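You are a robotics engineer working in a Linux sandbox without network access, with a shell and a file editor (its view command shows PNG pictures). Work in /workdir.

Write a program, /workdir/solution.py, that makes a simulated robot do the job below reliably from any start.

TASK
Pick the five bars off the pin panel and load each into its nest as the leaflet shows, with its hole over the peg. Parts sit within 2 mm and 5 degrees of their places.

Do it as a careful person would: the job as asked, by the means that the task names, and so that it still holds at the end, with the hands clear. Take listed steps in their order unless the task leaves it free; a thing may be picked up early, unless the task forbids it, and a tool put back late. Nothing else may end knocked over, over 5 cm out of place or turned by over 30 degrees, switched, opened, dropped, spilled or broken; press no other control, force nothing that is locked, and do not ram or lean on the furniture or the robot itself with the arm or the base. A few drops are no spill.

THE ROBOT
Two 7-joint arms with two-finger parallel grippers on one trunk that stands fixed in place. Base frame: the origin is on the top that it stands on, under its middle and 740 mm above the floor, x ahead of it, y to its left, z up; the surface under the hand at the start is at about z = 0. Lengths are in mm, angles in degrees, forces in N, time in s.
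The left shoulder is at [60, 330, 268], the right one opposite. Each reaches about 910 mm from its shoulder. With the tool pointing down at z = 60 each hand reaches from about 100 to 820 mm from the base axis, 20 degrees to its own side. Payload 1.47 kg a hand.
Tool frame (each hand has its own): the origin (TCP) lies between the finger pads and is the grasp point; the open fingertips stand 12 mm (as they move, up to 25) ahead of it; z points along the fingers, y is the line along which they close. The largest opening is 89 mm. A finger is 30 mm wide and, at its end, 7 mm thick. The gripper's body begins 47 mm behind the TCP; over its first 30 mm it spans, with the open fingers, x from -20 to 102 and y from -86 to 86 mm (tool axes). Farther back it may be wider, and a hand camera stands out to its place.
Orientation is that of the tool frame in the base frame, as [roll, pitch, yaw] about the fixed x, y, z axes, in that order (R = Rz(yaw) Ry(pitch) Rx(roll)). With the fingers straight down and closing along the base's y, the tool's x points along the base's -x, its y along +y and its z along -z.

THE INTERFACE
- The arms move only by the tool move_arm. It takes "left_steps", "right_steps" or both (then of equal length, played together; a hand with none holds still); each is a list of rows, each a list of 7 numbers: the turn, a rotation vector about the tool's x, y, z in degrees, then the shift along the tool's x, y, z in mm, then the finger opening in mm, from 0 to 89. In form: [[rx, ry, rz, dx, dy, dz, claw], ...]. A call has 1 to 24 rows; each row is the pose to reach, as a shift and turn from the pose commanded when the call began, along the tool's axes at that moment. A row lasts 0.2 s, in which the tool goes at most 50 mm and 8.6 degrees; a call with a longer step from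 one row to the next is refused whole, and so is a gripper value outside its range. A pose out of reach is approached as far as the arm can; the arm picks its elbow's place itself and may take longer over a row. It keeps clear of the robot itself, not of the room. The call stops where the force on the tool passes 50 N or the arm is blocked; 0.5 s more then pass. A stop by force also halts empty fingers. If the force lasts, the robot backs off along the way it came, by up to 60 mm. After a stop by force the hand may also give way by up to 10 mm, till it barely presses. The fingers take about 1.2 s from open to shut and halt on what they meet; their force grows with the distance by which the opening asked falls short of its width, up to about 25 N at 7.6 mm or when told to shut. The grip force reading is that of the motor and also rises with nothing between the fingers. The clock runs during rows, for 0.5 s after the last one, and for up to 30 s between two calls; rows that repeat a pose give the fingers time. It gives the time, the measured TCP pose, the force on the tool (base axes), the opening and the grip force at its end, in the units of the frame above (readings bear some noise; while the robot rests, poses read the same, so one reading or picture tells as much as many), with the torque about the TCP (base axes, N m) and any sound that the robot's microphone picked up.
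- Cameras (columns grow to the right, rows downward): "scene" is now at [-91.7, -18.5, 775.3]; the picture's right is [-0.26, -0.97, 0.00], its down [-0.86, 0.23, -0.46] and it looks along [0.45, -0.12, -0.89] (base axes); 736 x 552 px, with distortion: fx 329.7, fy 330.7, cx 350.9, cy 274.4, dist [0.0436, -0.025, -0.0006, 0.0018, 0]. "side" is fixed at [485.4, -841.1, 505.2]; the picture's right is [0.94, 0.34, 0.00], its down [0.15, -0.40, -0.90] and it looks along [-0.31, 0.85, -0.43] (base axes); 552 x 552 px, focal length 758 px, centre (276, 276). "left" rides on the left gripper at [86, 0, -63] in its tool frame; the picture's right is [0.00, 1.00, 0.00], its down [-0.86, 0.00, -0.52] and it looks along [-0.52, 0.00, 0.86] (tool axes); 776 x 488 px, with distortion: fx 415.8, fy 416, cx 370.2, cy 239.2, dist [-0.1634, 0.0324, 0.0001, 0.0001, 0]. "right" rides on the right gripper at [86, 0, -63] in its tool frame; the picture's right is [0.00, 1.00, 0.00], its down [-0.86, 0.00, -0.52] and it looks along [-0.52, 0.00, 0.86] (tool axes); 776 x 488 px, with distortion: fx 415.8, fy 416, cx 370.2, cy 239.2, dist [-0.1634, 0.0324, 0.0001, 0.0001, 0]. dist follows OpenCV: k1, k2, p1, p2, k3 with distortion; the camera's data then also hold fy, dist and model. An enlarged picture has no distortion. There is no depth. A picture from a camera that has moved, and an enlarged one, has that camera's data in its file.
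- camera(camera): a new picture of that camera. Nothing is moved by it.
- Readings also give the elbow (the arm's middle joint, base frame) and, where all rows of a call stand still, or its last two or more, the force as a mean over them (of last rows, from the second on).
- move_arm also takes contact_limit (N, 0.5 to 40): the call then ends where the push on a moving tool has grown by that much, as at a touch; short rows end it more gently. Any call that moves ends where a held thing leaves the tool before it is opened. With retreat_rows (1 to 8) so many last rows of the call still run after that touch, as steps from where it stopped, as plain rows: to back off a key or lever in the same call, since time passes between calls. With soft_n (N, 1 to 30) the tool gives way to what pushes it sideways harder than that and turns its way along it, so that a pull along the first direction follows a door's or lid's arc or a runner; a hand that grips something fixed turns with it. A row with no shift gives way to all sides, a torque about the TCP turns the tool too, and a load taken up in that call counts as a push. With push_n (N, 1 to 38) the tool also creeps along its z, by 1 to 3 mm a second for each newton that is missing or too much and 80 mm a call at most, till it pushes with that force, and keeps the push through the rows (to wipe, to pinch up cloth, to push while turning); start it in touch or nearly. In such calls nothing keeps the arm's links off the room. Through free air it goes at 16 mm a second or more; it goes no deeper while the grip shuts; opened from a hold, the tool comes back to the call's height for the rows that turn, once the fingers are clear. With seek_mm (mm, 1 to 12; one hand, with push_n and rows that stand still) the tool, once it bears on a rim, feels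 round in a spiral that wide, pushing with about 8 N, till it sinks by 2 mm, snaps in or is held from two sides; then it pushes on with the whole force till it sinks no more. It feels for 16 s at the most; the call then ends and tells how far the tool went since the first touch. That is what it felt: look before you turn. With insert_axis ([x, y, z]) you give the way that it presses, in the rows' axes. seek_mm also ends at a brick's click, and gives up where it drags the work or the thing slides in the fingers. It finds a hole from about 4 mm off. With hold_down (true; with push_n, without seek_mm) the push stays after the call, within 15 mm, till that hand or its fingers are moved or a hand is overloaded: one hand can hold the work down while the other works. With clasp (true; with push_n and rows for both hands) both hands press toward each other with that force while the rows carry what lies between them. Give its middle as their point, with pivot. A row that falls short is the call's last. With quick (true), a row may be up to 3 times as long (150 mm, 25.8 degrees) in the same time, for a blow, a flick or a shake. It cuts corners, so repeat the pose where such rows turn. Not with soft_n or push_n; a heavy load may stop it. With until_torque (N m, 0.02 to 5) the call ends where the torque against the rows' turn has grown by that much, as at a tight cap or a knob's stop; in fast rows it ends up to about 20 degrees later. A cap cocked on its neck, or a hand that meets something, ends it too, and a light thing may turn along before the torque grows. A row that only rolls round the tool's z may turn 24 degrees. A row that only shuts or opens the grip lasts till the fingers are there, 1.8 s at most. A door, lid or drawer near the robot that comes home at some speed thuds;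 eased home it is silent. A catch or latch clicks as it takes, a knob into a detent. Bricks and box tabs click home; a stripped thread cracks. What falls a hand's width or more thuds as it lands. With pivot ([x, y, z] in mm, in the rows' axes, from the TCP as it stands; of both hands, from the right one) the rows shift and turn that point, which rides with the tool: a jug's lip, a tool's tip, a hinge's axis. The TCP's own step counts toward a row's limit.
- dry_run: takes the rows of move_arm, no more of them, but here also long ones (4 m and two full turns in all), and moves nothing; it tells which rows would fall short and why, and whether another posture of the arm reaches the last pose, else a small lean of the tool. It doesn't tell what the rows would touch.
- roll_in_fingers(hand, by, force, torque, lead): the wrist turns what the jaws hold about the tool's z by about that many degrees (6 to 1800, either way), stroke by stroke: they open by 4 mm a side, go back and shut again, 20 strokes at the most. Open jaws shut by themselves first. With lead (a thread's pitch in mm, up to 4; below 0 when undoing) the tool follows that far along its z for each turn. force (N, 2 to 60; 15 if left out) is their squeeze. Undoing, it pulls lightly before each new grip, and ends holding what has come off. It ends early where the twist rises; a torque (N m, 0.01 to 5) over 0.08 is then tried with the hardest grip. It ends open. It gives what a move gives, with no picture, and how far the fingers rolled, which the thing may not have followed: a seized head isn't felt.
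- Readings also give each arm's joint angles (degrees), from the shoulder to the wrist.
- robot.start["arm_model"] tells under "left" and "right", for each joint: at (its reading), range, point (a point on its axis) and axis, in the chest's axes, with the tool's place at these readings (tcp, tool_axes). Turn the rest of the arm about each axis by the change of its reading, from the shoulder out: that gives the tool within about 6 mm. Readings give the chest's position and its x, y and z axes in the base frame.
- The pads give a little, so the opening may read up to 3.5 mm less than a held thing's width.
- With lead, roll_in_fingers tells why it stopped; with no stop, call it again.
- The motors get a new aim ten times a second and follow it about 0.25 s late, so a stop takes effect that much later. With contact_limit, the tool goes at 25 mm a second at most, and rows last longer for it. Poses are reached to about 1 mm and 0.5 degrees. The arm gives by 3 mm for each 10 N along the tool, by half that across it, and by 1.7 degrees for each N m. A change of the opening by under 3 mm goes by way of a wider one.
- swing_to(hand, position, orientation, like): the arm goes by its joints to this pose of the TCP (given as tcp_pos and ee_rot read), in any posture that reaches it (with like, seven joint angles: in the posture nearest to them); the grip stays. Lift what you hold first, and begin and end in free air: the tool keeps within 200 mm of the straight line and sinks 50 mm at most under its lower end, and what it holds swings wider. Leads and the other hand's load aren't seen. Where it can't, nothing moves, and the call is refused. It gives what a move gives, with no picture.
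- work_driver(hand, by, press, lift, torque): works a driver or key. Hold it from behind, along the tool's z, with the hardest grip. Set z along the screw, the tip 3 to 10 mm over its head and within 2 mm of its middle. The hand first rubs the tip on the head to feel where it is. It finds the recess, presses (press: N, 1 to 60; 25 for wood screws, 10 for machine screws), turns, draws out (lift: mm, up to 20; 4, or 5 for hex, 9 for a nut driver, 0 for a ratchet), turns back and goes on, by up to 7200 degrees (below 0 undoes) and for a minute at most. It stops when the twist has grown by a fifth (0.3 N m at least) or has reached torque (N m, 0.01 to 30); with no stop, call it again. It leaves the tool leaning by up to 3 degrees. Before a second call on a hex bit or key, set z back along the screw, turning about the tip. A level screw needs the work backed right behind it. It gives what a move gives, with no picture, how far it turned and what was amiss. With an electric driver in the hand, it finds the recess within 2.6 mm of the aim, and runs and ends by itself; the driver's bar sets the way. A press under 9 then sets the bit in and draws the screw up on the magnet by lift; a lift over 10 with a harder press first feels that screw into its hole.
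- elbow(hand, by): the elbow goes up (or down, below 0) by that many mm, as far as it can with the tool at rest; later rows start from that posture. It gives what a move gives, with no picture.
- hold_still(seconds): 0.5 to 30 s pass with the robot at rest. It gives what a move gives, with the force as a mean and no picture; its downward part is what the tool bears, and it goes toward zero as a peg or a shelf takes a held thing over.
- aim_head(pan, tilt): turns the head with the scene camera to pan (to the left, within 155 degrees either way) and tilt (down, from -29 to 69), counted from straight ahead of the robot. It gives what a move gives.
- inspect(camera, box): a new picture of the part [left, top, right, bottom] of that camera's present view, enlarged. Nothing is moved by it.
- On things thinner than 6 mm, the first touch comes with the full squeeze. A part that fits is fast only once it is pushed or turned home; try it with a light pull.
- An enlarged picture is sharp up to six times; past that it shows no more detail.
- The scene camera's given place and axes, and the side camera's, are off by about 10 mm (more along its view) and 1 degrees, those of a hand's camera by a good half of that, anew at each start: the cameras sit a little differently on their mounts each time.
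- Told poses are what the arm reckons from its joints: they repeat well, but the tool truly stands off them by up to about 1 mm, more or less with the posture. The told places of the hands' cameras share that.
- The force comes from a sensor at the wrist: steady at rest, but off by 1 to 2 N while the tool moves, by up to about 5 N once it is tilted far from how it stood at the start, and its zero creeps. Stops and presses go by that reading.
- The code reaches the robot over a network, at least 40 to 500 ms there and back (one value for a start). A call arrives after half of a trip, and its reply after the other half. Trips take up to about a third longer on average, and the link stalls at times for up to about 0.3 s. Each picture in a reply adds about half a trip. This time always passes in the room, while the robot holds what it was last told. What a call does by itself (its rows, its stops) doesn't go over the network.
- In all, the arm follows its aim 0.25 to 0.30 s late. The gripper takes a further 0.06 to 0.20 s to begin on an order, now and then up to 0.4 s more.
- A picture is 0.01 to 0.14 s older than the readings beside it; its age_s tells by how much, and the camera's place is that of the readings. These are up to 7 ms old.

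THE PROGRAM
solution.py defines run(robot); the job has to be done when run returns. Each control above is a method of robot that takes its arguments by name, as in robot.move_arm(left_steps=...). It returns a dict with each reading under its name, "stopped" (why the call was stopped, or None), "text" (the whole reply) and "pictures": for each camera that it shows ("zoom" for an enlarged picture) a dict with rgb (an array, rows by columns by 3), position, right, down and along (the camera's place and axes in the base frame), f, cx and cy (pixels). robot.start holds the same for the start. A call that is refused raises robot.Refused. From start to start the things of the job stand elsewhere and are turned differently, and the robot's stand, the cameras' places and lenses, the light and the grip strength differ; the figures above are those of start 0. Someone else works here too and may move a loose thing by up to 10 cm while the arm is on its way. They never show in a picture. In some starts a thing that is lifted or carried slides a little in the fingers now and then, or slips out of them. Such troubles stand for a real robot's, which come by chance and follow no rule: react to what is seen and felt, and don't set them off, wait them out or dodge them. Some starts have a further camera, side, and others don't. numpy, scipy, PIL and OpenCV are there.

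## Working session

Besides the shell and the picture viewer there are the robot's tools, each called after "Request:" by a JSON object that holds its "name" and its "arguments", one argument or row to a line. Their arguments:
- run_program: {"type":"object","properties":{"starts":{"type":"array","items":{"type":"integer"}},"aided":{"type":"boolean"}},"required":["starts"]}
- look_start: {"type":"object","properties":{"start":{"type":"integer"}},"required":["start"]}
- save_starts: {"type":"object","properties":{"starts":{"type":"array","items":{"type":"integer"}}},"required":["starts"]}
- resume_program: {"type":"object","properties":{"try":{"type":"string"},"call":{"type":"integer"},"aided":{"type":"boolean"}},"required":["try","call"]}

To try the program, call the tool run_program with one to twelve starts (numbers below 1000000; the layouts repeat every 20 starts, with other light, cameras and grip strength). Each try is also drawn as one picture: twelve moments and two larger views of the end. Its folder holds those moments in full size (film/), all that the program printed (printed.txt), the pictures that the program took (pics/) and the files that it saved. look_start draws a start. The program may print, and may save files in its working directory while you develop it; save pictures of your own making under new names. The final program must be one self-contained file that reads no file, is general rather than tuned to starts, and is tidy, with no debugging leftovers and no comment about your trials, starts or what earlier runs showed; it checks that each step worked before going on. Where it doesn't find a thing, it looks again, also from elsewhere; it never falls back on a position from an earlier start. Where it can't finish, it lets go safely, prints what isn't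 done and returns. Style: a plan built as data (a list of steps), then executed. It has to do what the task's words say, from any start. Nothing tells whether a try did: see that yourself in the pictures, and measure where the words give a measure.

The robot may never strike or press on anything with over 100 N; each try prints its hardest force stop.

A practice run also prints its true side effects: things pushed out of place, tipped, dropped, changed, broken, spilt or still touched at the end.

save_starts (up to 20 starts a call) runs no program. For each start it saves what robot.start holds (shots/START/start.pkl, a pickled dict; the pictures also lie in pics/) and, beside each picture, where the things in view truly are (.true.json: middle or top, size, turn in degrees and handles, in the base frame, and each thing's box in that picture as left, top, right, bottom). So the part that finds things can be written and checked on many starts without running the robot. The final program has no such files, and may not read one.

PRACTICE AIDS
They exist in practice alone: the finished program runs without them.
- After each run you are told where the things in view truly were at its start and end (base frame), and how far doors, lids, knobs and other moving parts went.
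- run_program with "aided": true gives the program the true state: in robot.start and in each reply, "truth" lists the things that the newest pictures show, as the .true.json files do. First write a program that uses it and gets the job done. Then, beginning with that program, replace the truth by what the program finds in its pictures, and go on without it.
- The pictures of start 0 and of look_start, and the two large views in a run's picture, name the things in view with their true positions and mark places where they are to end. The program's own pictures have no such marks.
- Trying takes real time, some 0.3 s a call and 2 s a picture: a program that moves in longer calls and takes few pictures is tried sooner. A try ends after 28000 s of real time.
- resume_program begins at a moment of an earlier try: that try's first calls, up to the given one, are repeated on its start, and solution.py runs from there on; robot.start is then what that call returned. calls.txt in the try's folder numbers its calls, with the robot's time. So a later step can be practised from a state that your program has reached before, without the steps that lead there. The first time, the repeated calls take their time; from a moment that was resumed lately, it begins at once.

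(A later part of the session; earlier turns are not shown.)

```bash
cd /workdir; cat src/50_bench.py src/60_arm.py
```

```text
# ---------------------------------------------------------------- what is known of the bench

class Bench:
    """The poses of the parts and bars, and how the hand camera truly sits on the tool."""

    TOOL_SLACK = np.array([0.4, 0.4, 0.4, 0.08, 0.08, 0.08])
    MOUNT_SLACK = np.array([6.0, 6.0, 6.0, 0.8, 0.8, 0.8])
    PART_SLACK = np.array([50.0, 50.0, 0.5, 10.0])

    def __init__(self):
        self.parts, self.bars = {}, {}
        self.mount_error = np.zeros(6)
        self.survey, self.spoilt = [], []
        self.head_pan = 0.0
        self.white = np.ones(3)

    @property
    def mount(self):
        return CAMERA @ small(self.mount_error)

    @property
    def fixed_parts(self):
        return {name: pose for name, pose in self.parts.items() if name != "leaflet"}

    def tie(self, view):
        """Correct a hand picture's pose by the marks in it."""
        view.heights = self.heights
        view.sightings = sight_marks(view, self.fixed_parts, disc=3, screw=2)
        self.adjust([view], [])

    def calibrate(self, view):
        """Add a hand picture to the survey, and fit the mount and the parts' poses to all of its pictures."""
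        self.survey.append(view)
        found = find_parts(view)
        seeming = {name: found[name] if name in found and np.linalg.norm(between(pose, found[name])) < 48 else pose
                   for name, pose in self.fixed_parts.items()}
        view.sightings = sight_marks(view, seeming, disc=22)
        self.adjust(self.survey, list(seeming))
        for each in self.survey:
            each.mask_fingers(self.mount)
            each.sightings = sight_marks(each, self.fixed_parts, disc=3, screw=2.5)
        self.adjust(self.survey, list(seeming))

    def adjust(self, views, free_parts):
        """Bundle adjustment of the views' poses and, if parts are free, of those and the mount."""
        shared = 6 + 4 * len(free_parts) if free_parts else 0
        start = np.concatenate(([self.mount_error] if shared else [])
                               + [np.r_[self.parts[n][:3, 3], heading(self.parts[n])] for n in free_parts]
                               + [view.slack for view in views])
        part_start = start[6:shared].reshape(-1, 4) * [1, 1, 0, 1]

        def unpack(x):
            placed = x[6:shared].reshape(-1, 4)
            parts = {**self.parts, **{n: frame(p[:3], p[3]) for n, p in zip(free_parts, placed)}}
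            return (x[:6] if shared else self.mount_error), placed, parts, x[shared:].reshape(-1, 6)

        def misfit(x):
            error, placed, parts, slacks = unpack(x)
            mount = CAMERA @ small(error)
            terms = [error / self.MOUNT_SLACK, (placed - part_start) / self.PART_SLACK, slacks / self.TOOL_SLACK]
            for view, slack in zip(views, slacks):
                if view.sightings:
                    points = [put(parts[name], point) for name, point, _ in view.sightings]
                    off = view.pixels(points, view.tool @ small(slack) @ mount) - [s[2] for s in view.sightings]
                    terms.append(off / 0.25 / (1 + (off / 0.5) ** 2) ** 0.25)
            return np.concatenate([term.ravel() for term in terms])

        self.mount_error, _, self.parts, slacks = unpack(least_squares(misfit, start, x_scale="jac", max_nfev=30).x)
        for view, slack in zip(views, slacks):
            view.slack, view.pose = slack, view.tool @ small(slack) @ self.mount

    def is_calibrated(self):
        """Whether the survey has seen each part from end to end, and from either side one of them."""
        def spans(name, sides):
            ys = [point[1] for view in self.survey for part, point, _ in view.sightings
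                  if part == name and np.sign(view.tool[:3, 0] @ self.parts[name][:3, 0]) in sides]
            return len(ys) >= 7 and min(ys) < -100 and max(ys) > 100

        return (all(spans(name, (-1, 1)) for name in self.fixed_parts)
                and all(any(spans(name, [side]) for name in self.fixed_parts) for side in (-1, 1)))

    def fit_leaflet(self, view):
        """Set the leaflet's pose by its printed discs in this view; False if too few of them show."""
        for reach in (10, 3):
            sightings = sight_marks(view, {"leaflet": self.parts["leaflet"]}, disc=reach)
            if len(sightings) < 6:
                return False
            points, pixels = (np.array([s[k] for s in sightings]) for k in (1, 2))
            pose = self.parts["leaflet"]
            fit = least_squares(lambda x: (view.pixels(put(frame((*x[:2], 0), x[2]), points)) - pixels).ravel(),
                                [*pose[:2, 3], heading(pose)], loss="soft_l1")
            self.parts["leaflet"] = frame((*fit.x[:2], 0), fit.x[2])
        return True

    def read_plan(self, view):
        """The nest of each colour, from the leaflet's drawing of the loaded fixture; None if it is unclear."""
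        sheet, strips = self.parts["leaflet"] @ SHEET, []
        for y in PLAN_Y:
            pixel = sight_mark(view, sheet @ frame((PLAN_DISC_X, y, 0)), LEAFLET.marks[0], 4)
            strips.append(plane(sheet @ frame((PLAN_BAR_X, y, 0)), 8, 1.5, 0.5))
            if pixel is None or not view.shows(strips[-1]).all():
                return None
        paper = put(self.parts["leaflet"], LEAFLET.light)
        white = 0.75 * np.median(view.colours(paper)[view.shows(paper)], axis=0)
        plan = match_colours([colour_misfits([view], strip, white) for strip in strips], list(LOOKS))
        return plan if len(plan) == len(LOOKS) else None

    def find_bars(self, views, middle, radius, colours):
        """Note the poses of the bars of these colours that the views show near a place."""
        def promise(score, view, guess):
            misfits = colour_misfits([view], top_strip(guess), self.white)
            return score - 5 * max(0.25, min(misfits[colour] for colour in colours))

        guesses = [(score, view, guess) for view, top in product(views, (10, 36))
                   for score, guess in bar_guesses(view, (*middle[:2], top), radius)]
        tried, sure, unsure = [], [], []
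        for _, view, guess in sorted(guesses, key=lambda guess: -promise(*guess))[:40 * len(colours)]:
            if len(tried) == 7 + len(colours) or len(self.identify(views, sure, colours)) == len(colours):
                break
            starts = [] if self.is_taken(guess, sure, view) else self.starts(views, view, guess)
            if not starts or any(np.all(np.abs(local(bar, starts[0][:3, 3])) < (10, 3, 4)) for bar in tried):
                continue
            tried.append(starts[0])
            bars = sorted((face_up(settle_bar(views, bar)) for bar in starts), key=lambda bar: -quality(views, bar))
            for bar in [bar for bar in bars if self.is_real(views, bar) and not self.is_taken(bar, sure)][:1]:
                (sure if shows_hole(views, bar) and support(views, bar) > 0.9 else unsure).append(bar)
        for bars in [sure] + [[bar] for bar in sorted(unsure, key=lambda bar: -quality(views, bar))]:
            bars = [self.rested(views, bar) for bar in bars if not self.is_taken(bar, [])]
            self.bars.update(self.identify(views, bars, [colour for colour in colours if colour not in self.bars]))

    def identify(self, views, bars, colours):
        """Which of these bars has each of these colours."""
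        misfits = [colour_misfits(views, top_strip(bar), self.white) for bar in bars]
        return {colour: bars[k] for colour, k in match_colours(misfits, colours).items()}

    def starts(self, views, view, guess):
        """For each roll the best pose that lies on the things and looks like the guess in one view; the best first."""
        best = {}
        for roll, bar, changes in postures(view.pose[:3, 3], guess):
            changes = changes[self.could_lie(changed(bar, changes, BAR_HULL[::5]), 5)]
            if len(changes):
                bar, changes = bar @ small(changes.mean(0)), changes - changes.mean(0)
                merits = merit(views, bar, changes, 1.2) * steadiness(bar)
                if merits.max() > best.get(roll, [12])[0]:
                    best[roll] = merits.max(), bar @ small(changes[merits.argmax()])
        return [bar for _, bar in sorted(best.values(), key=lambda start: -start[0])]

    def is_real(self, views, bar):
        """Whether the views show a bar at a pose: its outline and its hole, or a very plain outline that is new."""
        outline = support(views, bar)
        if outline < 0.7 or not is_plain(views, bar):
            return False
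        if shows_hole(views, bar):
            return self.could_lie(put(bar, BAR_HULL), 3 if outline < 0.9 else 8)
        return (outline > 0.88 and merit(views, bar)[0] > 40 and support(self.survey, bar) < 0.45
                and self.could_lie(put(bar, BAR_HULL), 3))

    def rested(self, views, bar):
        """A fitted bar's pose, laid exactly level if it lies about flat on one of the levels under it."""
        levels = self.heights(put(bar, BAR_HULL), -1.5) + BAR_HALF[2]
        height = levels[np.abs(levels - bar[2, 3]).argmin()]
        if abs(height - bar[2, 3]) < 2.5 and abs(bar[2, 0]) < 0.05 and abs(bar[2, 1]) < 0.2:
            return track_bar(views, frame((*bar[:2, 3], height), heading(bar)))
        return polish_bar(views, bar, CLOSE)

    def is_taken(self, pose, found, view=None):
        """Whether a pose lies along a bar that is known already, or seems to in a view."""
        for bar in [*self.bars.values(), *found]:
            ends = put(pose, [[-25, 0, 0], [25, 0, 0]])
            if view is not None:
                ends = view.at_height(view.pixels(ends), bar[2, 3])
            if np.all(np.abs(local(frame(bar[:3, 3], heading(bar)), ends)[:, :2]) < (60, 8)):
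                return True
        return False

    def could_lie(self, hulls, slack):
        """Whether bars with these hull points would be neither sunk in the parts nor afloat above the things."""
        sunk = (self.heights(hulls, -2) - hulls[..., 2]).max(-1)
        afloat = (hulls[..., 2] - self.heights(hulls, slack, self.bars.values())).min(-1)
        return (sunk < slack) & (afloat < slack)

    def nest(self, number):
        return self.parts["fixture"] @ frame((0, STATIONS[number], NEST_FLOOR + BAR_HALF[2]))

    def free_cradles(self, colour):
        """The poses in which a bar could be laid on the panel's rests."""
        cradles = [self.parts["panel"] @ frame((x, y, REST_TOP + BAR_HALF[2]), yaw)
                   for x, y, yaw in product((0, -5, 5), STATIONS, (0, 180))]
        taken = np.reshape([put(bar, BAR_HULL) for bar in self.others(colour)], (-1, 3))
        return [cradle for cradle in cradles if not np.all(np.abs(local(cradle, taken)[:, :2]) < (39, 9), axis=1).any()]

    def others(self, colour):
        return [bar for other, bar in self.bars.items() if other != colour]

    def heights(self, points, margin=0.0, bars=()):
        """How high the parts and these bars reach under some points, if each is grown sideways by margin."""
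        groups = [(pose, PARTS[name].blocks) for name, pose in self.parts.items()]
        groups.append((frame(yaw=self.head_pan), MAST_BLOCKS))
        for bar in bars:
            half_y, half_z = np.abs(bar[2, [2, 1]]) @ [[6.5, 3], [3, 6.5]]
            slope, run = bar[2, 0], np.sqrt(1 - bar[2, 0] ** 2)
            slices = [(x * run, 0, 7, half_y, half_z + x * slope + 7 * abs(slope)) for x in range(-28, 29, 14)]
            groups.append((frame(bar[:3, 3], heading(bar)), slices))
        top = np.zeros(points.shape[:-1])
        for pose, blocks in groups:
            x, y, _ = np.moveaxis(local(pose, points), -1, 0)
            left, right, near, far = y.max() + margin, y.min() - margin, x.min() - margin, x.max() + margin
            for at_x, at_y, half_x, half_y, height in blocks:
                if near - half_x < at_x < far + half_x and right - half_y < at_y < left + half_y:
                    inside = (np.abs(x - at_x) < half_x + margin) & (np.abs(y - at_y) < half_y + margin)
                    top[inside] = np.maximum(top[inside], pose[2, 3] + height)
        if "leaflet" in self.parts:
            x, y, _ = np.moveaxis(local(self.parts["leaflet"], points), -1, 0)
            slope = np.minimum((x + margin) / np.tan(np.radians(SHEET_LEAN)), SHEET_HEIGHT)
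            behind = (np.abs(y) < SHEET_HALF_WIDTH + margin) & (x < 200 + margin)
            top = np.where(behind, np.maximum(top, slope), top)
        return top

    def headroom(self, tools, points, margin, without=None):
        """For each tool pose, the least height of these tool points over the things."""
        tools = np.asarray(tools)
        placed = points @ tools[:, :3, :3].transpose(0, 2, 1) + tools[:, None, :3, 3]
        return (placed[..., 2] - self.heights(placed, margin, self.others(without))).min(1)


# ---------------------------------------------------------------- moving

def tool_yaw(pose):
    return np.degrees(np.arctan2(-pose[..., 0, 1], pose[..., 1, 1]))


def in_rows(start, poses, step, turn=7.0):
    """These poses with enough others between them that no row is longer than step or turn."""
    rows = []
    for pose in poses:
        change = between(start, pose)
        count = max(1, int(np.ceil(max(np.linalg.norm(change[:3]) / step, np.linalg.norm(change[3:]) / turn) - 1e-6)))
        rows += [start @ small(change * k / count) for k in range(1, count + 1)]
        start = pose
    return rows


def arc(start, end, turn):
    """Poses along the straight line from start to end, while the tool turns by turn about the vertical."""
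    level = [frame(yaw=-tool_yaw(pose)) @ pose for pose in (start, end)]
    tilt = between(*level) * [0, 0, 0, 1, 1, 1]
    shift = end[:3, 3] - start[:3, 3]
    count = int(np.ceil(max(np.linalg.norm(shift) / 28, np.hypot(turn, np.linalg.norm(tilt)) / 6.5, 1)))
    poses = []
    for share in np.arange(1, count + 1) / count:
        pose = frame(yaw=tool_yaw(start) + turn * share) @ level[0] @ small(tilt * share)
        pose[:3, 3] = start[:3, 3] + shift * share
        poses.append(pose)
    return poses


class Arm:
    """One arm. pose is where the tool reads; aim is where it was last told to be."""

    def __init__(self, robot, side):
        self.robot, self.side = robot, side
        self.base = np.add(robot.start["arm_model"][side]["point"][0], robot.start["chest position"])
        self.read(robot.start)
        self.aim, self.opening = self.pose, self.gap

    def read(self, reply):
        self.pose = frame(reply[self.side + "_tcp_pos"], *reply[self.side + "_ee_rot"][::-1])
        self.gap = reply[self.side + "_finger_gap"]
        self.joints = reply[self.side + "_joint angles"]

    def steps(self, poses):
        rows, before = [], np.zeros(3)
        for pose in poses:
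            shift, turn = np.split(between(self.aim, pose), 2)
            before = min(turn, turn - 360 * unit(turn), key=lambda way: np.linalg.norm(way - before))
            rows.append(np.r_[before, shift, self.opening].tolist())
        return {self.side + "_steps": rows}

    def move(self, poses, step=30.0, **options):
        """Go through the poses. Returns None, or why the robot stopped the move."""
        rows = in_rows(self.aim, poses, step)
        for first in range(0, len(rows), 24):
            batch = rows[first:first + 24]
            reply = self.robot.move_arm(**self.steps(batch), **options)
            self.read(reply)
            off = between(batch[-1], self.pose)
            if reply["stopped"] or np.linalg.norm(off[:3]) > 4 or np.linalg.norm(off[3:]) > 2:
                self.aim = self.pose
                if reply["stopped"]:
                    return reply["stopped"]
                raise OutOfReach("the arm fell short")
            self.aim = batch[-1] @ small(0.15 * off)
        return None

    def grip(self, opening):
        self.opening = opening
        self.move([self.aim])

    def trim(self):
        """Count the next shifts from where the tool reads."""
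        self.aim = frame(self.pose[:3, 3] - self.aim[:3, 3]) @ self.aim

    def reaches(self, rows):
        try:
            return "every row is in reach" in self.robot.dry_run(**self.steps(rows))["text"]
        except self.robot.Refused:
            return False

    def raise_elbow(self):
        """Bring the elbow up again if it has sunk toward the side where it brings the arm against the trunk."""
        if self.joints[2] > 10:
            with suppress(self.robot.Refused):
                self.read(self.robot.elbow(hand=self.side, by=150))
                self.aim = self.pose

    def swing(self, pose):
        """Go to a pose by the joints, into the posture with the elbow up. False if the arm cannot."""
        angles = Rotation.from_matrix(pose[:3, :3]).as_euler("xyz", degrees=True)
        upright = [float(self.bearing(pose)), -20, 0, 120, 0, 80, float(self.twist(pose))]
        try:
            reply = self.robot.swing_to(hand=self.side, position=pose[:3, 3].tolist(),
                                        orientation=angles.tolist(), like=upright)
        except self.robot.Refused:
            return False
        self.read(reply)
        self.aim = self.pose
        return not reply["stopped"]

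    def wrist_offset(self, pose):
        """Where the wrist stands from the arm's base, seen from above."""
        return pose[..., :2, 3] - WRIST_BEHIND * pose[..., :2, 2] - self.base[:2]

    def bearing(self, pose):
        return np.angle(self.wrist_offset(pose) @ [1, 1j], deg=True)

    def twist(self, pose):
        """The last joint's angle at a pose, with the elbow up."""
        return wrap(self.bearing(pose) - tool_yaw(pose) + 180)

    def is_easy(self, poses, strained=False):
        """Which poses keep the wrist clear of the shoulder, and the elbow and last joint clear of their ends."""
        to_wrist = poses[:, :3, 3] - WRIST_BEHIND * poses[:, :3, 2] - self.base
        along = np.sum(to_wrist * poses[:, :3, 2], axis=1)
        span = np.hypot(np.sqrt(np.sum(to_wrist ** 2, axis=1) - along ** 2) - WRIST_OFFSET, along)
        slack = 14 if strained else 6
        return ((np.linalg.norm(to_wrist[:, :2], axis=1) > WRIST_ROOM - slack) & (span > TIGHTEST_FOLD - 16 * strained)
                & (np.abs(self.twist(poses)) < EASY_TWIST + slack))

    def untwisted(self, pose):
        """The pose, turned about the vertical as far as it takes to keep the last joint from its end."""
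        excess = self.twist(pose) - np.clip(self.twist(pose), -EASY_TWIST, EASY_TWIST)
        return frame(pose[:3, 3], excess) @ frame(-pose[:3, 3]) @ pose

    def eased(self, pose, room=WRIST_ROOM, share=1.0):
        """The pose, tipped about the TCP as far as it takes to keep the wrist from the shoulder."""
        out = self.wrist_offset(pose)
        lack = np.clip((room - np.linalg.norm(out)) / WRIST_BEHIND, 0, 0.6)
        tip = small(np.r_[0, 0, 0, unit(np.array([-out[1], out[0], 0])) * np.degrees(np.arcsin(lack)) * share])
        eased = tip @ pose
        eased[:3, 3] = pose[:3, 3]
        return eased

    def turn_to(self, pose):
        """The turn about the vertical that leads to a pose without passing the last joint's end."""
        turn = wrap(tool_yaw(pose) - tool_yaw(self.aim))
        last_joint = self.joints[6] + wrap(self.bearing(pose) - self.bearing(self.aim)) - turn
        return turn + 360 * np.round((last_joint - self.twist(pose)) / 360)
```

```bash
cd /workdir; cat src/65_grips.py src/80_plan.py
```

```text
# ---------------------------------------------------------------- choosing a grip

# grasp is the tool's pose in the bar's frame. A goal of None means a bare spot of the bench.
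Transfer = namedtuple("Transfer", "grasp opening goal")
OPENINGS = (22.0, 18.0)


def firm_grasps():
    """Grasps across a bar's width, with both corners of each fingertip below its top. Deep and central ones first."""
    ranked = []
    for facing, lean, along, depth in product((0, 180), range(-18, 19, 3), np.arange(-21, 22, 1.5), (10, 7.5, 5, 4.2, 3.5)):
        if depth - FINGER_HALF_WIDTH * abs(np.tan(np.radians(lean))) >= 1.5:
            tool = pointing_down((along, 0, BAR_HALF[2] - depth), facing, lean) @ frame((0, 0, -fingertip(13)))
            ranked.append((abs(along) + 0.4 * abs(lean) + 20 / (depth - 2.5) + facing / 1000, tool))
    return np.array([tool for _, tool in sorted(ranked, key=lambda grasp: grasp[0])])


def loose_grasps(half_height):
    """All the grasps whose pads cover a fair patch of a bar's upright faces, and how poorly each one holds."""
    face = lattice(np.arange(-34.5, 35), [0], np.arange(0.5 - half_height, half_height))
    tips = lattice(np.arange(-48, 49, 1.5), [0], np.arange(-half_height, half_height + 9, 0.8))
    grasps, costs = [], []
    for lean in range(-48, 49, 6):
        attitude = pointing_down((0, 0, 0), 0, lean)
        x, _, z = np.moveaxis(local(attitude, face - tips[:, None]), -1, 0)
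        for tip, covered in zip(tips, (np.abs(x) < FINGER_HALF_WIDTH - 1) & (z < 0)):
            if covered.sum() >= 18 and face[covered, 2].min() < half_height - 2:
                grasps.append(frame(tip) @ attitude @ frame((0, 0, -fingertip(13))))
                costs.append((abs(face[covered, 0].mean()) + 6) / np.sqrt(covered.sum()))
    return np.array(grasps), np.array(costs)


FIRM_GRASPS = firm_grasps()
LOOSE_GRASPS = {13: loose_grasps(BAR_HALF[2]), 6: loose_grasps(BAR_HALF[1])}
# The closed fingertips on a bar's top, in a level frame there.
PRESSES = np.array([pointing_down((along, aside, FINGER_HALF_WIDTH * np.sin(np.radians(abs(lean)))), facing, lean)
                    @ frame((0, 0, -fingertip(0))) for facing, lean, aside, along
                    in product((0, 180, 90, 270), (0, 15, -15), (0, 4, -4, 8, -8), (0, 14, -14))])
# Shifts and turns by which a bar may be slid, in a level frame at its middle. The small ones first.
DRAGS = sorted(((length * np.cos(way), length * np.sin(way), 0, 0, 0, turn) for length, way, turn in product(
    (5, 10, 20, 32, 45, 60, 80, 100), np.radians(np.arange(0, 360, 45)), (0, 20, -20, 40, -40)) if length < 25 or not turn),
    key=np.linalg.norm)


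class Planner:
    """Chooses how to handle a bar, among the other things as the bench knows them."""

    def __init__(self, bench, arm, colour, nest):
        self.bench, self.arm, self.colour, self.nest = bench, arm, colour, nest

    def is_clear(self, tools, opening, margin):
        """Which of these tool poses keep the fingers a margin from all other things, and the body some more."""
        fine = np.ones(len(tools), bool)
        for points, aside, above in ((finger_ends(opening), margin, 0.6), (hand_hull(opening), 2.5 * margin, 2.5 * margin)):
            if fine.any():
                fine[fine] = self.bench.headroom(tools[fine], points, aside, self.colour) > above
        return fine

    def is_usable(self, tools, opening, margin):
        """Which tool poses are clear, unlike any that has failed, and easy for the arm (less so, if the margin is tight)."""
        fine = self.arm.is_easy(tools, margin < 1.5) & (tools[:, 2, 2] < -np.cos(np.radians(42)))
        for pose, reach in self.bench.spoilt:
            fine &= ((np.linalg.norm(tools[:, :3, 3] - pose[:3, 3], axis=1) > reach)
                     | (np.linalg.norm(tools[:, :3, :3] - pose[:3, :3], axis=(1, 2)) > 0.2))
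        fine[fine] = self.is_clear(tools[fine], opening, margin)
        return fine

    def fitting(self, grasps, bar, opening, margin):
        return grasps[self.is_usable(bar @ grasps, opening, margin)]

    def leads_to_nest(self, bar, margin):
        """Whether a bar at this pose could go to the nest in one firm grasp."""
        grasps = self.fitting(FIRM_GRASPS, bar, OPENINGS[-1], margin)
        return len(self.fitting(grasps, self.nest, OPENINGS[-1], margin)) > 0

    def firm_transfer(self, bar):
        """A firm grasp that takes a bar to its nest, or else to a cradle from which it can be taken there."""
        cradles = [cradle for cradle in self.bench.free_cradles(self.colour) if np.linalg.norm(between(bar, cradle)) > 3]
        cradles.sort(key=lambda cradle: np.linalg.norm((cradle - bar)[:3, 3]) // 50)
        for margins in ((2.6, 1.6), (1.4, 0.9)):
            takes = [(self.fitting(FIRM_GRASPS, bar, opening, margin), opening, margin)
                     for margin, opening in product(margins, OPENINGS)]
            for goal, (found, opening, margin) in product([self.nest] + cradles, takes):
                found = self.fitting(found, goal, opening, margin)
                if len(found) and (goal is self.nest or self.leads_to_nest(goal, min(margins) + 0.4)):
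                    return Transfer(found[0], opening, goal)
        return None

    def loose_transfer(self, bar, margin=1.0):
        """The best grasp that at least lifts a bar, across its width or, if it lies on its side, its thickness."""
        options = []
        for upright, askew, facing in product((0, 90, -90), (0, 20, -20), (0, 180)):
            width, turn = 6 if upright else 13, frame(roll=upright + askew) @ frame(yaw=facing)
            if abs((bar @ turn)[2, 1]) > 0.55 or (bar @ turn)[2, 2] < 0:
                continue
            grasps, costs = LOOSE_GRASPS[width]
            tools = bar @ turn @ grasps
            costs = costs + np.arccos(np.clip(-tools[:, 2, 2], -1, 1)) + abs(askew) / 20 - self.arm.is_easy(tools)
            for room, cost in ((7, 0), (4, 0.5)):
                opening = width + room + abs(askew) / 8
                fine = np.flatnonzero(self.is_usable(tools, opening, margin))
                if len(fine):
                    best = fine[costs[fine].argmin()]
                    options.append((costs[best] + cost, Transfer(turn @ grasps[best], opening, None)))
        return min(options, key=lambda option: option[0], default=(0, None))[1]

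    def drag(self, bar):
        """Where to press on a bar that cannot be gripped, and the least motion after which it can; or None."""
        level = frame(bar[:3, 3], heading(bar))
        presses = raised(level, np.abs(bar[2, 1:3]) @ BAR_HALF[1:]) @ PRESSES
        for change in DRAGS:
            shares = np.linspace(0, 1, int(np.linalg.norm(change)) // 4 + 1)
            way = np.array([level @ small(np.multiply(change, share)) @ np.linalg.inv(level) for share in shares])
            sunk = -self.bench.headroom(way @ bar, BAR_HULL, -1, self.colour)
            if sunk.max() > max(sunk[0], 0) + 1.5 or sunk[-1] > 2:
                continue
            fine = np.all([self.is_usable(motion @ presses, 0, 0.8) for motion in way], axis=0)
            if fine.any() and self.loose_transfer(way[-1] @ bar, 3):
                return presses[fine][0], way[-1]
        return None

    def bare_spots(self, in_hand):
        """Tool poses that stand a held bar on the bare bench, as flat as may be. The handiest ones first."""
        attitudes = [pointing_down((0, 0, 0), 0, lean) @ frame(roll=roll)
                     for lean, roll in product(range(-20, 21, 10), (0, 18, -18, 36, -36))]
        attitudes.sort(key=lambda tool: 0.2 * tool[2, 2] - abs((tool @ in_hand)[2, 2]))
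        panel, points = self.bench.parts["panel"], np.r_[put(in_hand, BAR_HULL), finger_ends(13)]
        spots = put(panel, lattice(np.arange(-130, 200, 20), np.arange(-560, 261, 30), [BAR_HALF[2]]))
        spots = spots[np.linalg.norm((spots - self.arm.base)[:, :2], axis=1) > 300]
        spots = spots[np.argsort(np.linalg.norm(spots - self.arm.aim[:3, 3], axis=1))]
        flats = np.array([frame(spot, heading(panel) + yaw) for spot, yaw in product(spots, range(0, 360, 45))])
        flats = flats[self.bench.headroom(flats, lattice(np.arange(-50, 51, 10), np.arange(-30, 31, 10), [0]), 5, self.colour) > 0]
        for attitude in attitudes[:4]:
            bar = attitude @ in_hand
            grasp = frame(yaw=-heading(bar)) @ frame((*-bar[:2, 3], -BAR_HALF[2] - put(attitude, points)[:, 2].min())) @ attitude
            nearest = flats[self.is_usable(raised(flats @ grasp, 8), OPENINGS[0], 4)][:80]
            yield from (flat @ grasp for flat in sorted(nearest, key=lambda flat: not self.leads_to_nest(flat, 1.3)))

# ---------------------------------------------------------------- the plan

# A step that is needed by the ones after it ends its plan if it fails.
Step = namedtuple("Step", "what action arguments needed")

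SURVEY = [
    Step("find the pin panel", Job.find_panel, (), True),
    Step("make room for the right hand", Job.make_room, (), True),
    Step("find the fixture and the leaflet", Job.overview, (), True),
    Step("read the leaflet", Job.read_leaflet, (), True),
    Step("measure the panel and the fixture", Job.calibrate, (), True),
    Step("find the bars", Job.find_bars, (), True),
]
CLOSING = [Step("take the hand clear", Job.withdraw, (), True)]
SURVEY_ROUNDS, LOADING_ROUNDS = 3, 4


def loading_plan(job):
    """A step for each bar that is not in its nest, and a check of all the nests."""
    return [Step(f"load the {colour} bar into nest {job.nests[colour] + 1}", Job.load, (colour,), False)
            for colour in job.unloaded()] + [Step("check the nests", Job.check_nests, (), True)]


def carry_out(job, plan):
    """Do the steps in their order. Returns whether the plan's end was reached."""
    for step in plan:
        try:
            step.action(job, *step.arguments)
        except (Setback, job.robot.Refused) as trouble:
            print(f"could not {step.what}: {trouble}")
            if step.needed:
                return False
    return True


def run(robot):
    job, checked = Job(robot), False
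    if any(carry_out(job, SURVEY) for _ in range(SURVEY_ROUNDS)):
        for _ in range(LOADING_ROUNDS):
            checked = carry_out(job, loading_plan(job))
            if checked and not job.unloaded():
                break
    carry_out(job, CLOSING)
    for colour in job.unloaded():
        print(f"NOT DONE: the {colour} bar is not in its nest")
    if not job.unloaded():
        print("all five bars are in their nests" + ("" if checked else ", but they could not be checked at the end"))
```

```bash
cd /workdir; cat src/70_job.py
```

```text
# ---------------------------------------------------------------- the job

CARRY_HEIGHT, CLEAR_HEIGHT, OVER_LEAFLET, SWING_HEIGHT = 112.0, 220.0, 330.0, 360.0
GRIP_GATE, PLACE_GATE = 15.0, 11.5


class Job:
    def __init__(self, robot):
        self.robot = robot
        self.arm, self.spare = Arm(robot, "right"), Arm(robot, "left")
        self.bench = Bench()
        self.nests, self.last_seen, self.leaflet_view = None, {}, None
        self.held, self.gripped, self.in_hand = None, None, None

    # -- looking

    def look(self, box=None):
        """A picture of the hand camera, tied to the marks that it shows."""
        if box is None:
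            picture = self.robot.camera(camera="right")["pictures"]["right"]
        else:
            picture = self.robot.inspect(camera="right", box=[int(v) for v in box])["pictures"]["zoom"]
        view = View(picture, self.arm.gap)
        view.tool = view.told @ np.linalg.inv(CAMERA)
        view.tool[:3, 3] = self.arm.pose[:3, 3]
        view.pose = view.tool @ self.bench.mount
        view.mask_fingers(self.bench.mount)
        self.bench.tie(view)
        return view

    def viewpoint(self, target, yaw, slant, distance):
        """Tool pose that shows the target clear of the fingers, along a line slant off the vertical."""
        pose = self.arm.eased(pointing_down(target, yaw, 20 - slant))
        for _ in range(2):
            in_view = put(pose @ CAMERA, distance * unit(np.array([0, -0.2, 1])))
            pose = self.arm.eased(frame(target - in_view) @ pose)
        return pose

    def look_at(self, target, yaw, slant, distance):
        """Go where the target can be seen and take a picture; None if no such place is in reach."""
        for more_slant, farther in ((0, 0), (0, 50), (12, 50), (-12, 100)):
            pose = self.viewpoint(target, yaw, slant + more_slant, distance + farther)
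            if self.is_free([pose]) and self.travel(pose):
                return self.look()
        return None

    # -- travelling

    def is_free(self, poses):
        opening = max(self.arm.gap, self.arm.opening)
        points = np.r_[hand_hull(opening), finger_ends(opening)]
        if self.held:
            points = np.r_[points, put(self.in_hand, BAR_HULL)]
        if "leaflet" not in self.bench.parts:
            return min(put(pose, points)[:, 2].min() for pose in poses) > SHEET_HEIGHT + 10
        return self.bench.headroom(poses, points, 6, self.held).min() > 4

    def routes(self, goal):
        """Ways to a pose: up, across with a turn, and down; the low and direct ones first."""
        start = self.arm.aim
        lowest = CARRY_HEIGHT if "leaflet" in self.bench.parts else OVER_LEAFLET
        middle = self.bench.parts["panel"][:3, 3] if "panel" in self.bench.parts else start[:3, 3]
        turn = self.arm.turn_to(goal)
        for floor in (lowest, lowest + 70, OVER_LEAFLET + 20):
            top, over = (raised(pose, max(0, floor - pose[2, 3])) for pose in (start, goal))
            ways = [[(over, turn)]]
            if abs(turn) > 40:
                for spot in (top[:3, 3], (*middle[:2], floor), over[:3, 3]):
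                    before, after = top.copy(), over.copy()
                    before[:3, 3] = after[:3, 3] = spot
                    ways.append([(before, 0), (after, turn), (over, 0)])
                ways.insert(1, ways.pop(0))
            for way in ways:
                across = [top]
                for pose, by in way:
                    if np.linalg.norm(between(across[-1], pose)) > 0.01 or by:
                        across += arc(across[-1], pose, by)
                across = [self.arm.eased(pose, WRIST_ROOM_ON_THE_WAY, min(1, k / 3, (len(across) - 1 - k) / 3))
                          for k, pose in enumerate(across)]
                if self.is_free(across):
                    yield across[int(floor <= start[2, 3]):] + [goal] * int(floor > goal[2, 3] or len(across) == 1)

    def follow(self, route):
        """Go along a route, each leg after a dry run of it."""
        rows = in_rows(self.arm.aim, route, 29, 6.8)
        for first in range(0, len(rows), 23):
            self.arm.raise_elbow()
            if not self.arm.reaches(rows[first:first + 23]):
                raise OutOfReach("the way is out of reach")
            self.go(rows[first:first + 23])

    def travel(self, goal, may_unwind=True):
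        """Go to a pose by a clear route; where the arm cannot go on, by the next one. False if none is left."""
        for tried in range(8):
            for route in islice(self.routes(goal), tried, tried + 1):
                with suppress(OutOfReach):
                    self.follow(route)
                    return True
        return may_unwind and self.arm.is_easy(goal[None], True)[0] and self.unwind(goal) and self.travel(goal, False)

    def hover(self, tool, height):
        """Go to a place over a pose. False unless the arm can come down to that pose from there."""
        if not self.travel(backed_off(tool, height)):
            return False
        self.arm.raise_elbow()
        return self.arm.reaches(in_rows(self.arm.aim, [tool], 20))

    def go(self, poses, **options):
        """Move through poses. With a contact limit, tells whether a touch ended the move."""
        stop = self.arm.move(poses, **options)
        if self.held and self.arm.gap < 2.4:
            self.lose()
        if stop and not ("contact_limit" in options and "as much as was asked" in stop):
            raise Setback(stop)
        return bool(stop)

    def rise(self, height=CARRY_HEIGHT):
        if self.arm.aim[2, 3] < height - 1:
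            self.go([raised(self.arm.aim, height - self.arm.aim[2, 3])], step=12)

    def close_in(self, tool, view):
        """Bring the tool truly to a pose, by how far off it reads in this view.

        The joints stick a little, but alike whenever they come the same way. So the tool always
        comes from above, and does so again with its aim corrected until it is there.
        """
        arm, wanted = self.arm, tool @ np.linalg.inv(small(view.slack))
        for _ in range(4):
            miss = between(wanted, arm.pose)
            if np.linalg.norm(miss[:2]) < 0.35 and abs(miss[2]) < 1 and np.linalg.norm(miss[3:]) < 0.9:
                break
            self.go([backed_off(wanted, 7), backed_off(wanted, 3), wanted], step=9)
            arm.trim()
        return wanted

    def lower(self, gate, by, limit):
        """Go straight down from a pose until something is touched. Returns how far down the tool came."""
        goal = frame(gate[:3, 3] - self.arm.aim[:3, 3]) @ self.arm.aim
        self.go([backed_off(goal, -by)], step=1.0, contact_limit=limit)
        return np.linalg.norm((gate - self.arm.pose)[:3, 3])

    # -- steps of the survey

    def find_panel(self):
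        """Find the pin panel roughly with the head camera, turning the head if it is not in view."""
        self.bench, picture = Bench(), self.robot.start["pictures"]["scene"]
        for pan in (None, 0, -40, 40, -80, 80):
            if pan is not None:
                self.robot.aim_head(pan=pan, tilt=62)
                picture = self.robot.camera(camera="scene")["pictures"]["scene"]
            panel = find_parts(View(picture)).get("panel")
            if panel is not None:
                self.bench.parts["panel"] = panel
                return
        raise Setback("the pin panel is not in view")

    def make_room(self):
        """Turn the mast's bracket square to the panel and park the left hand high and aside."""
        panel, spare = self.bench.parts["panel"], self.spare
        self.bench.head_pan = float(np.clip(heading(panel), -150, 150))
        self.robot.aim_head(pan=self.bench.head_pan, tilt=62)
        spots = [spare.base + (300 * np.cos(a), 300 * np.sin(a), 0) for a in np.radians(np.arange(30, -70, -5))]
        depth = max(300, local(panel, spare.aim[:3, 3])[0])
        spot = next((p for p in spots if local(panel, p)[0] < depth), spots[-1])
        lifted = raised(spare.aim, max(0, OVER_LEAFLET + 30 - spare.aim[2, 3]))
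        parked = spare.aim.copy()
        parked[:3, 3] = (*spot[:2], 470)
        spare.move([lifted, parked], step=40)
        if spare.pose[2, 3] < OVER_LEAFLET:
            raise Setback("the left hand is still in the way")

    def unwind(self, pose):
        """Swing to a pose high over the bench, which leaves the arm in its plain elbow-up posture."""
        self.go([raised(self.arm.aim, max(0, SWING_HEIGHT - self.arm.aim[2, 3]))])
        return self.arm.swing(raised(pose, max(0, SWING_HEIGHT - pose[2, 3])))

    def overview(self):
        """From above the leaflet's height, find the panel, the fixture and the leaflet."""
        bench, arm = self.bench, self.arm
        panel = bench.parts.pop("panel")
        arm.opening = WIDE_OPEN
        for x, y, lean in ((60, -150, 15), (60, -280, 15), (60, 0, 12), (120, -170, 5), (110, -400, 20), (60, 200, 12)):
            pose = arm.eased(arm.untwisted(pointing_down(put(panel, (x, y, SWING_HEIGHT)), heading(panel), lean)))
            if not (self.travel(pose) if bench.survey else self.unwind(pose)):
                continue
            view = self.look()
            for name, pose in find_parts(view).items():
                if is_new(name, pose, bench.parts):
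                    bench.parts[name] = pose
            bench.calibrate(view)
            if len(bench.parts) == len(PARTS):
                return
        missing = [name for name in PARTS if name not in bench.parts]
        bench.parts.setdefault("panel", panel)
        raise Setback("not found: " + ", ".join(missing))

    def read_leaflet(self):
        """Read from the leaflet's drawing which bar belongs in which nest."""
        bench, arm = self.bench, self.arm
        for x, y, lean in ((20, -70, 4), (0, -130, 0), (40, -10, 8)):
            leaflet = bench.parts["leaflet"]
            if not self.travel(arm.eased(arm.untwisted(pointing_down(put(leaflet, (x, y, SWING_HEIGHT)), heading(leaflet), lean)))):
                continue
            view = self.look()
            bench.parts["leaflet"] = find_parts(view).get("leaflet", leaflet)
            if not bench.fit_leaflet(view):
                continue
            drawing = view.pixels(put(bench.parts["leaflet"] @ SHEET, lattice([0, 120], [0, -205], [0])))
            zoom = self.look(box=np.clip(np.r_[drawing.min(0), drawing.max(0)], 0, np.tile(view.size, 2)))
            zoom.pose = view.pose @ np.linalg.inv(view.told) @ zoom.told
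            self.nests, self.leaflet_view = bench.read_plan(zoom), view
            if self.nests:
                bench.survey.append(view)
                return
        raise Setback("the leaflet could not be read")

    def calibrate(self):
        """See panel and fixture from both sides, which fixes their poses and the camera's mount."""
        bench = self.bench
        self.arm.opening = 22
        for name, side, y, slant in (("panel", 0, 0, 2), ("fixture", 0, 0, 4), ("fixture", 180, 0, 26),
                                     ("panel", 180, -55, 24), ("panel", 180, 55, 14)):
            part = bench.parts[name]
            place = put(part, (-10, y, 30)), heading(part) + side, slant, 225
            if abs(self.arm.twist(self.viewpoint(*place))) < EASY_TWIST and (view := self.look_at(*place)):
                bench.calibrate(view)
        if not bench.is_calibrated():
            raise Setback("the marks on the panel and the fixture could not be confirmed")
        bench.fit_leaflet(self.leaflet_view)

    def find_bars(self):
        """Find the five bars in the survey's pictures of the panel."""
        bench = self.bench
        panel = bench.parts["panel"]
        views = [view for view in bench.survey if view.pose[2, 3] < SWING_HEIGHT and view.shows(put(panel, [[0, 0, 30]]))[0]]
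        grey = put(panel, PANEL.light)
        bench.white = np.median(np.concatenate([view.colours(grey)[view.shows(grey)] for view in views]), axis=0)
        bench.find_bars(views, panel[:3, 3], 170, list(LOOKS))
        for colour in LOOKS:
            self.last_seen[colour] = bench.bars.get(colour, panel)[:3, 3]

    # -- keeping track of the bars

    def missing(self):
        return [colour for colour in LOOKS if colour not in self.bench.bars]

    def forget(self, colour):
        self.last_seen[colour] = self.bench.bars.pop(colour)[:3, 3]

    def lose(self):
        colour, self.held = self.held, None
        self.last_seen[colour] = self.arm.pose[:3, 3]
        raise Setback(f"the {colour} bar has left the fingers")

    def look_over(self, spot, distance, ways):
        """Pictures of a spot, for each way as (shift aside, turn from the arm's easiest yaw, slant)."""
        yaw = self.arm.bearing(frame(spot)) + 180
        views = [self.look_at(put(frame(spot, yaw), (0, aside, 0)), yaw + turn, slant, distance) for aside, turn, slant in ways]
        return [view for view in views if view]

    def search(self, colour):
        """Look for a bar where it was last, then ever farther from there. What is found gets a closer look."""
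        bench, last = self.bench, np.r_[self.last_seen[colour][:2], 25]
        grid = put(bench.parts["panel"], lattice([-10, 130, -140], np.arange(-605, 300, 170), [25]))
        self.arm.opening = WIDE_OPEN
        for spot in [last, *sorted(grid, key=lambda spot: np.linalg.norm(spot - last))]:
            if bench.heights(spot[None])[0] > 100:
                continue
            views = self.look_over(spot, 240, ((-45, 0, 24), (45, 0, 12)))
            bench.find_bars(views, spot, 125, self.missing())
            if colour in bench.bars and not (bench.bars[colour][2, 2] > 0.999 and shows_hole(views, bench.bars[colour])):
                spot = bench.bars.pop(colour)[:3, 3]
                views += self.look_over(spot, 175, ((0, 45, 26), (0, -45, 26)))
                bench.find_bars(views, spot, 30, [colour])
            if colour in bench.bars:
                print('   found', colour, bench.bars[colour][:3, 3], Rotation.from_matrix(bench.bars[colour][:3, :3]).as_euler('xyz', degrees=True))
                return
        raise Blocked(f"the {colour} bar is not to be seen")

    def refit(self, colour, views):
        """Measure a bar afresh where it is thought to be. False if it does not show there."""
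        bar = self.bench.bars[colour]
        bar = track_bar(views, bar @ HALF_TURN if hole_evidence(views, bar) < -0.8 else bar)
        print('   refit', colour, between(self.bench.bars[colour], bar), round(support(views, bar, IS_SIDE), 2), round(support(views, bar, ~IS_SIDE, 2), 2), round(hole_miss(views, bar), 2))
        if is_there(views, bar):
            self.bench.bars[colour] = bar
        return is_there(views, bar)

    def look_in_hand(self):
        """Measure how the bar sits between the fingers. Returns the picture of the surroundings."""
        view = self.look()
        whole = view.from_tool(self.bench.mount)
        corners = whole.pixels(put(self.in_hand, BAR_HULL))
        zoom = self.look(box=np.clip(np.r_[corners.min(0) - 35, corners.max(0) + 35], 0, np.tile(view.size, 2)))
        near = [whole, zoom.from_tool(self.bench.mount)]
        self.in_hand = fit_held_bar(near, self.gripped, self.in_hand)
        slid = np.abs(between(self.gripped, self.in_hand))
        print('   hand', self.held, between(self.gripped, self.in_hand), round(support(near, self.in_hand, ~IS_SIDE, 2), 2), len(view.sightings))
        if support(near, self.in_hand, ~IS_SIDE, 2) < 0.65 or slid[2] > 7.5 or slid[4] > 15:
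            raise Setback(f"the {self.held} bar has slid too far in the fingers")
        return view

    def is_seated(self, colour):
        if colour not in self.bench.bars:
            return False
        off = between(self.bench.nest(self.nests[colour]), self.bench.bars[colour])
        return np.all(np.abs(off) < (3, 1.8, 2, 8, 3, 3))

    # -- handling

    def planner(self, colour):
        return Planner(self.bench, self.arm, colour, self.bench.nest(self.nests[colour]))

    def give_up(self, tool, reach, why):
        """End a step, and keep the planner from tool poses within reach of this one."""
        self.bench.spoilt.append((tool, reach))
        raise Setback(why)

    def pick(self, colour, transfer):
        """Take a bar, measuring it twice on the way down."""
        bench, arm = self.bench, self.arm
        print('  pick', colour, 'z', round(bench.bars[colour][2, 3], 1), 'tip', put(transfer.grasp, [0, 0, 24.7]), 'lean', round(np.degrees(np.arcsin(transfer.grasp[0, 2]))), transfer.opening, 'to', None if transfer.goal is None else transfer.goal[:3, 3])
        arm.opening, planned = transfer.opening, bench.bars[colour]
        if not self.hover(planned @ transfer.grasp, 58):
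            self.give_up(planned @ transfer.grasp, 25, f"the {colour} bar is out of reach this way")
        views = []
        for _ in range(2):
            views.append(self.look())
            if not self.refit(colour, views) and transfer.goal is not None:
                self.forget(colour)
                self.give_up(planned @ transfer.grasp, 2, f"the {colour} bar is not where it was")
            tool = bench.bars[colour] @ transfer.grasp
            if np.abs(between(planned, bench.bars[colour])).max() > 20 or not self.planner(colour).is_clear(tool[None], arm.opening, 0.3)[0]:
                raise Setback(f"the {colour} bar does not lie as it seemed")
            gate = self.close_in(backed_off(tool, GRIP_GATE), views[-1])
        if self.lower(gate, GRIP_GATE, 5) < GRIP_GATE - 1.5:
            for other in [other for other, bar in bench.bars.items() if np.linalg.norm((bar - tool)[:2, 3]) < 80]:
                self.forget(other)
            self.give_up(tool, 4, f"the fingers met something beside the {colour} bar")
        arm.grip(0)
        off = between(np.linalg.inv(transfer.grasp), np.linalg.inv(arm.pose @ small(views[-1].slack)) @ bench.bars[colour])
        print('   grip', off, arm.gap)
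        self.forget(colour)
        if not (3.5 if transfer.goal is None else 10.5) < arm.gap < 14.5:
            self.give_up(tool, 4, f"the fingers closed to {arm.gap} mm on the {colour} bar")
        self.held, self.gripped = colour, np.linalg.inv(transfer.grasp) @ small(off * (1, 0, 1, 0, 1, 0))
        self.in_hand = self.gripped
        if self.go([backed_off(arm.aim, 4), backed_off(arm.aim, 10), backed_off(arm.aim, 18)], step=3, contact_limit=12):
            self.held = None
            self.give_up(tool, 10, f"the {colour} bar does not come free")
        self.rise()

    def tool_for(self, goal):
        """The tool's pose when the held bar is at a goal."""
        return goal @ np.linalg.inv(self.in_hand)

    def room_to_let_go(self, goal):
        """The widest opening with which the fingers can let the held bar go at a goal."""
        for opening in (*OPENINGS, 16.5):
            if self.planner(self.held).is_clear(self.tool_for(goal)[None], opening, 0.2)[0]:
                return opening
        raise Setback(f"the {self.held} bar sits too far off in the fingers")

    def place(self, goal):
        """Lower the held bar into a nest or a cradle, and let it go once it is down."""
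        arm, colour = self.arm, self.held
        if not self.hover(self.tool_for(goal), 42):
            self.give_up(self.tool_for(goal), 25, f"the place for the {colour} bar is out of reach this way")
        view = self.look_in_hand()
        for nudge in (0, 0, 1.3, -1.3):
            above = raised(goal @ frame((nudge, 0, 0)), PLACE_GATE)
            for _ in range(3):
                self.room_to_let_go(goal)
                tool = self.tool_for(above)
                self.close_in(tool, view)
                view = self.look_in_hand()
                if np.linalg.norm(between(tool, self.tool_for(above))) < 1.5:
                    break
            opening, gate = self.room_to_let_go(goal), self.close_in(self.tool_for(above), view)
            down = self.lower(gate, PLACE_GATE + 2.5, 7)
            print('   down', round(down - PLACE_GATE, 1), between(gate, arm.pose))
            if down > PLACE_GATE - 3.2:
                self.let_go(goal, opening)
                return
            self.go([raised(arm.aim, down + 3)], step=4)
        raise Setback(f"the {colour} bar does not go down into its place")

    def let_go(self, expected, opening):
        """Open, rise, and measure where the bar has come to lie."""
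        colour, self.held = self.held, None
        self.bench.bars[colour] = expected
        self.arm.grip(opening)
        self.go([raised(self.arm.aim, 16)], step=4)
        self.rise(self.arm.aim[2, 3] + 34)
        if not self.refit(colour, [self.look()]):
            self.forget(colour)
            raise Setback(f"the {colour} bar does not lie where it was put")

    def set_aside(self):
        """Set the held bar down by touch on a bare spot of the bench, so that it comes to lie flat."""
        arm, colour = self.arm, self.held
        self.rise()
        tool = next((tool for tool in islice(self.planner(colour).bare_spots(self.in_hand), 0, 60, 7) if self.hover(tool, 40)), None)
        depth = arm.aim[2, 3] - 10 if tool is None else 45
        print('   aside', None if tool is None else (tool @ self.in_hand)[:3, 3], arm.aim[:3, 2])
        if not self.go([backed_off(arm.aim, -depth)], step=1.5, contact_limit=5):
            raise Setback(f"the {colour} bar found nothing to lie on")
        self.last_seen[colour], self.held = (arm.pose @ self.in_hand)[:3, 3], None
        self.go([raised(arm.aim, 1 + 6 * abs(arm.aim[2, 1]))])
        arm.grip(arm.gap + 10)
        self.go([arm.aim @ frame((0, 0, -24))], step=4)

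    def drag(self, colour):
        """Slide a bar that the fingers have no room at, by pressing lightly on it with their closed tips."""
        arm, drag = self.arm, self.planner(colour).drag(self.bench.bars[colour])
        if drag is None:
            raise Blocked(f"the fingers have no room at the {colour} bar")
        tool, motion = drag
        print('  drag', colour, self.bench.bars[colour][:3, 3], between(self.bench.bars[colour], motion @ self.bench.bars[colour]))
        arm.opening = 0
        if not self.hover(tool, 50):
            self.give_up(tool, 25, f"the {colour} bar is out of reach this way")
        gate = self.close_in(backed_off(tool, GRIP_GATE), self.look())
        self.forget(colour)
        self.bench.spoilt.append((tool, 3))
        if self.lower(gate, GRIP_GATE + 4, 3) > GRIP_GATE + 3:
            raise Setback(f"the {colour} bar is not under the fingers")
        self.last_seen[colour] = put(motion, self.last_seen[colour])
        with suppress(OutOfReach):
            self.go([motion @ arm.aim], step=3, push_n=5)
        arm.aim = arm.pose

    def free_hand(self):
        """Leave the hand empty, open and raised."""
        if self.held:
            self.set_aside()
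        if 0 == self.arm.opening < self.arm.gap - 2:
            self.arm.grip(self.arm.gap + 6)
        self.rise()

    # -- steps of the loading

    def load(self, colour):
        """Bring a bar into its nest; by way of a cradle or the bench if it cannot be gripped well where it lies."""
        planner = self.planner(colour)
        for _ in range(12):
            try:
                self.free_hand()
                if colour not in self.bench.bars:
                    self.search(colour)
                if self.is_seated(colour):
                    return
                if self.bench.headroom([planner.nest], BAR_HULL, 0, colour)[0] < -2:
                    raise Blocked("another bar lies in the way")
                bar = self.bench.bars[colour]
                transfer = planner.firm_transfer(bar) or planner.loose_transfer(bar)
                if transfer is None:
                    self.drag(colour)
                    continue
                self.pick(colour, transfer)
                if transfer.goal is not None:
                    self.place(transfer.goal)
            except Blocked:
                raise
            except Setback as setback:
                print(f"{setback}; trying again")
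        if not self.is_seated(colour):
            raise Setback("it failed too often")

    def check_nests(self):
        """See from two places that each loaded bar is still in its nest, with its hole round the peg."""
        self.free_hand()
        self.arm.opening, fixture = WIDE_OPEN, self.bench.parts["fixture"]
        views = [view for y in (-40, 40) if (view := self.look_at(put(fixture, (0, y, NEST_FLOOR)), heading(fixture), 14, 200))]
        if not views:
            raise Setback("the fixture cannot be looked at")
        for colour in filter(self.is_seated, LOOKS):
            nest = self.bench.nest(self.nests[colour])
            print('   check', colour, round(hole_miss(views, nest), 2), round(support(views, self.bench.bars[colour], IS_SIDE), 2), round(support(views, nest, IS_SIDE), 2))
            if hole_miss(views, nest) > 2 or support(views, self.bench.bars[colour], IS_SIDE) < 0.5:
                self.forget(colour)

    def withdraw(self):
        self.free_hand()
        self.rise(CLEAR_HEIGHT)

    def unloaded(self):
        """The bars that are not in their nests: the missing ones first, then those that lie highest."""
        heights = {colour: bar[2, 3] for colour, bar in self.bench.bars.items()}
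        return sorted((colour for colour in LOOKS if not self.is_seated(colour)), key=lambda colour: -heights.get(colour, np.inf))
```

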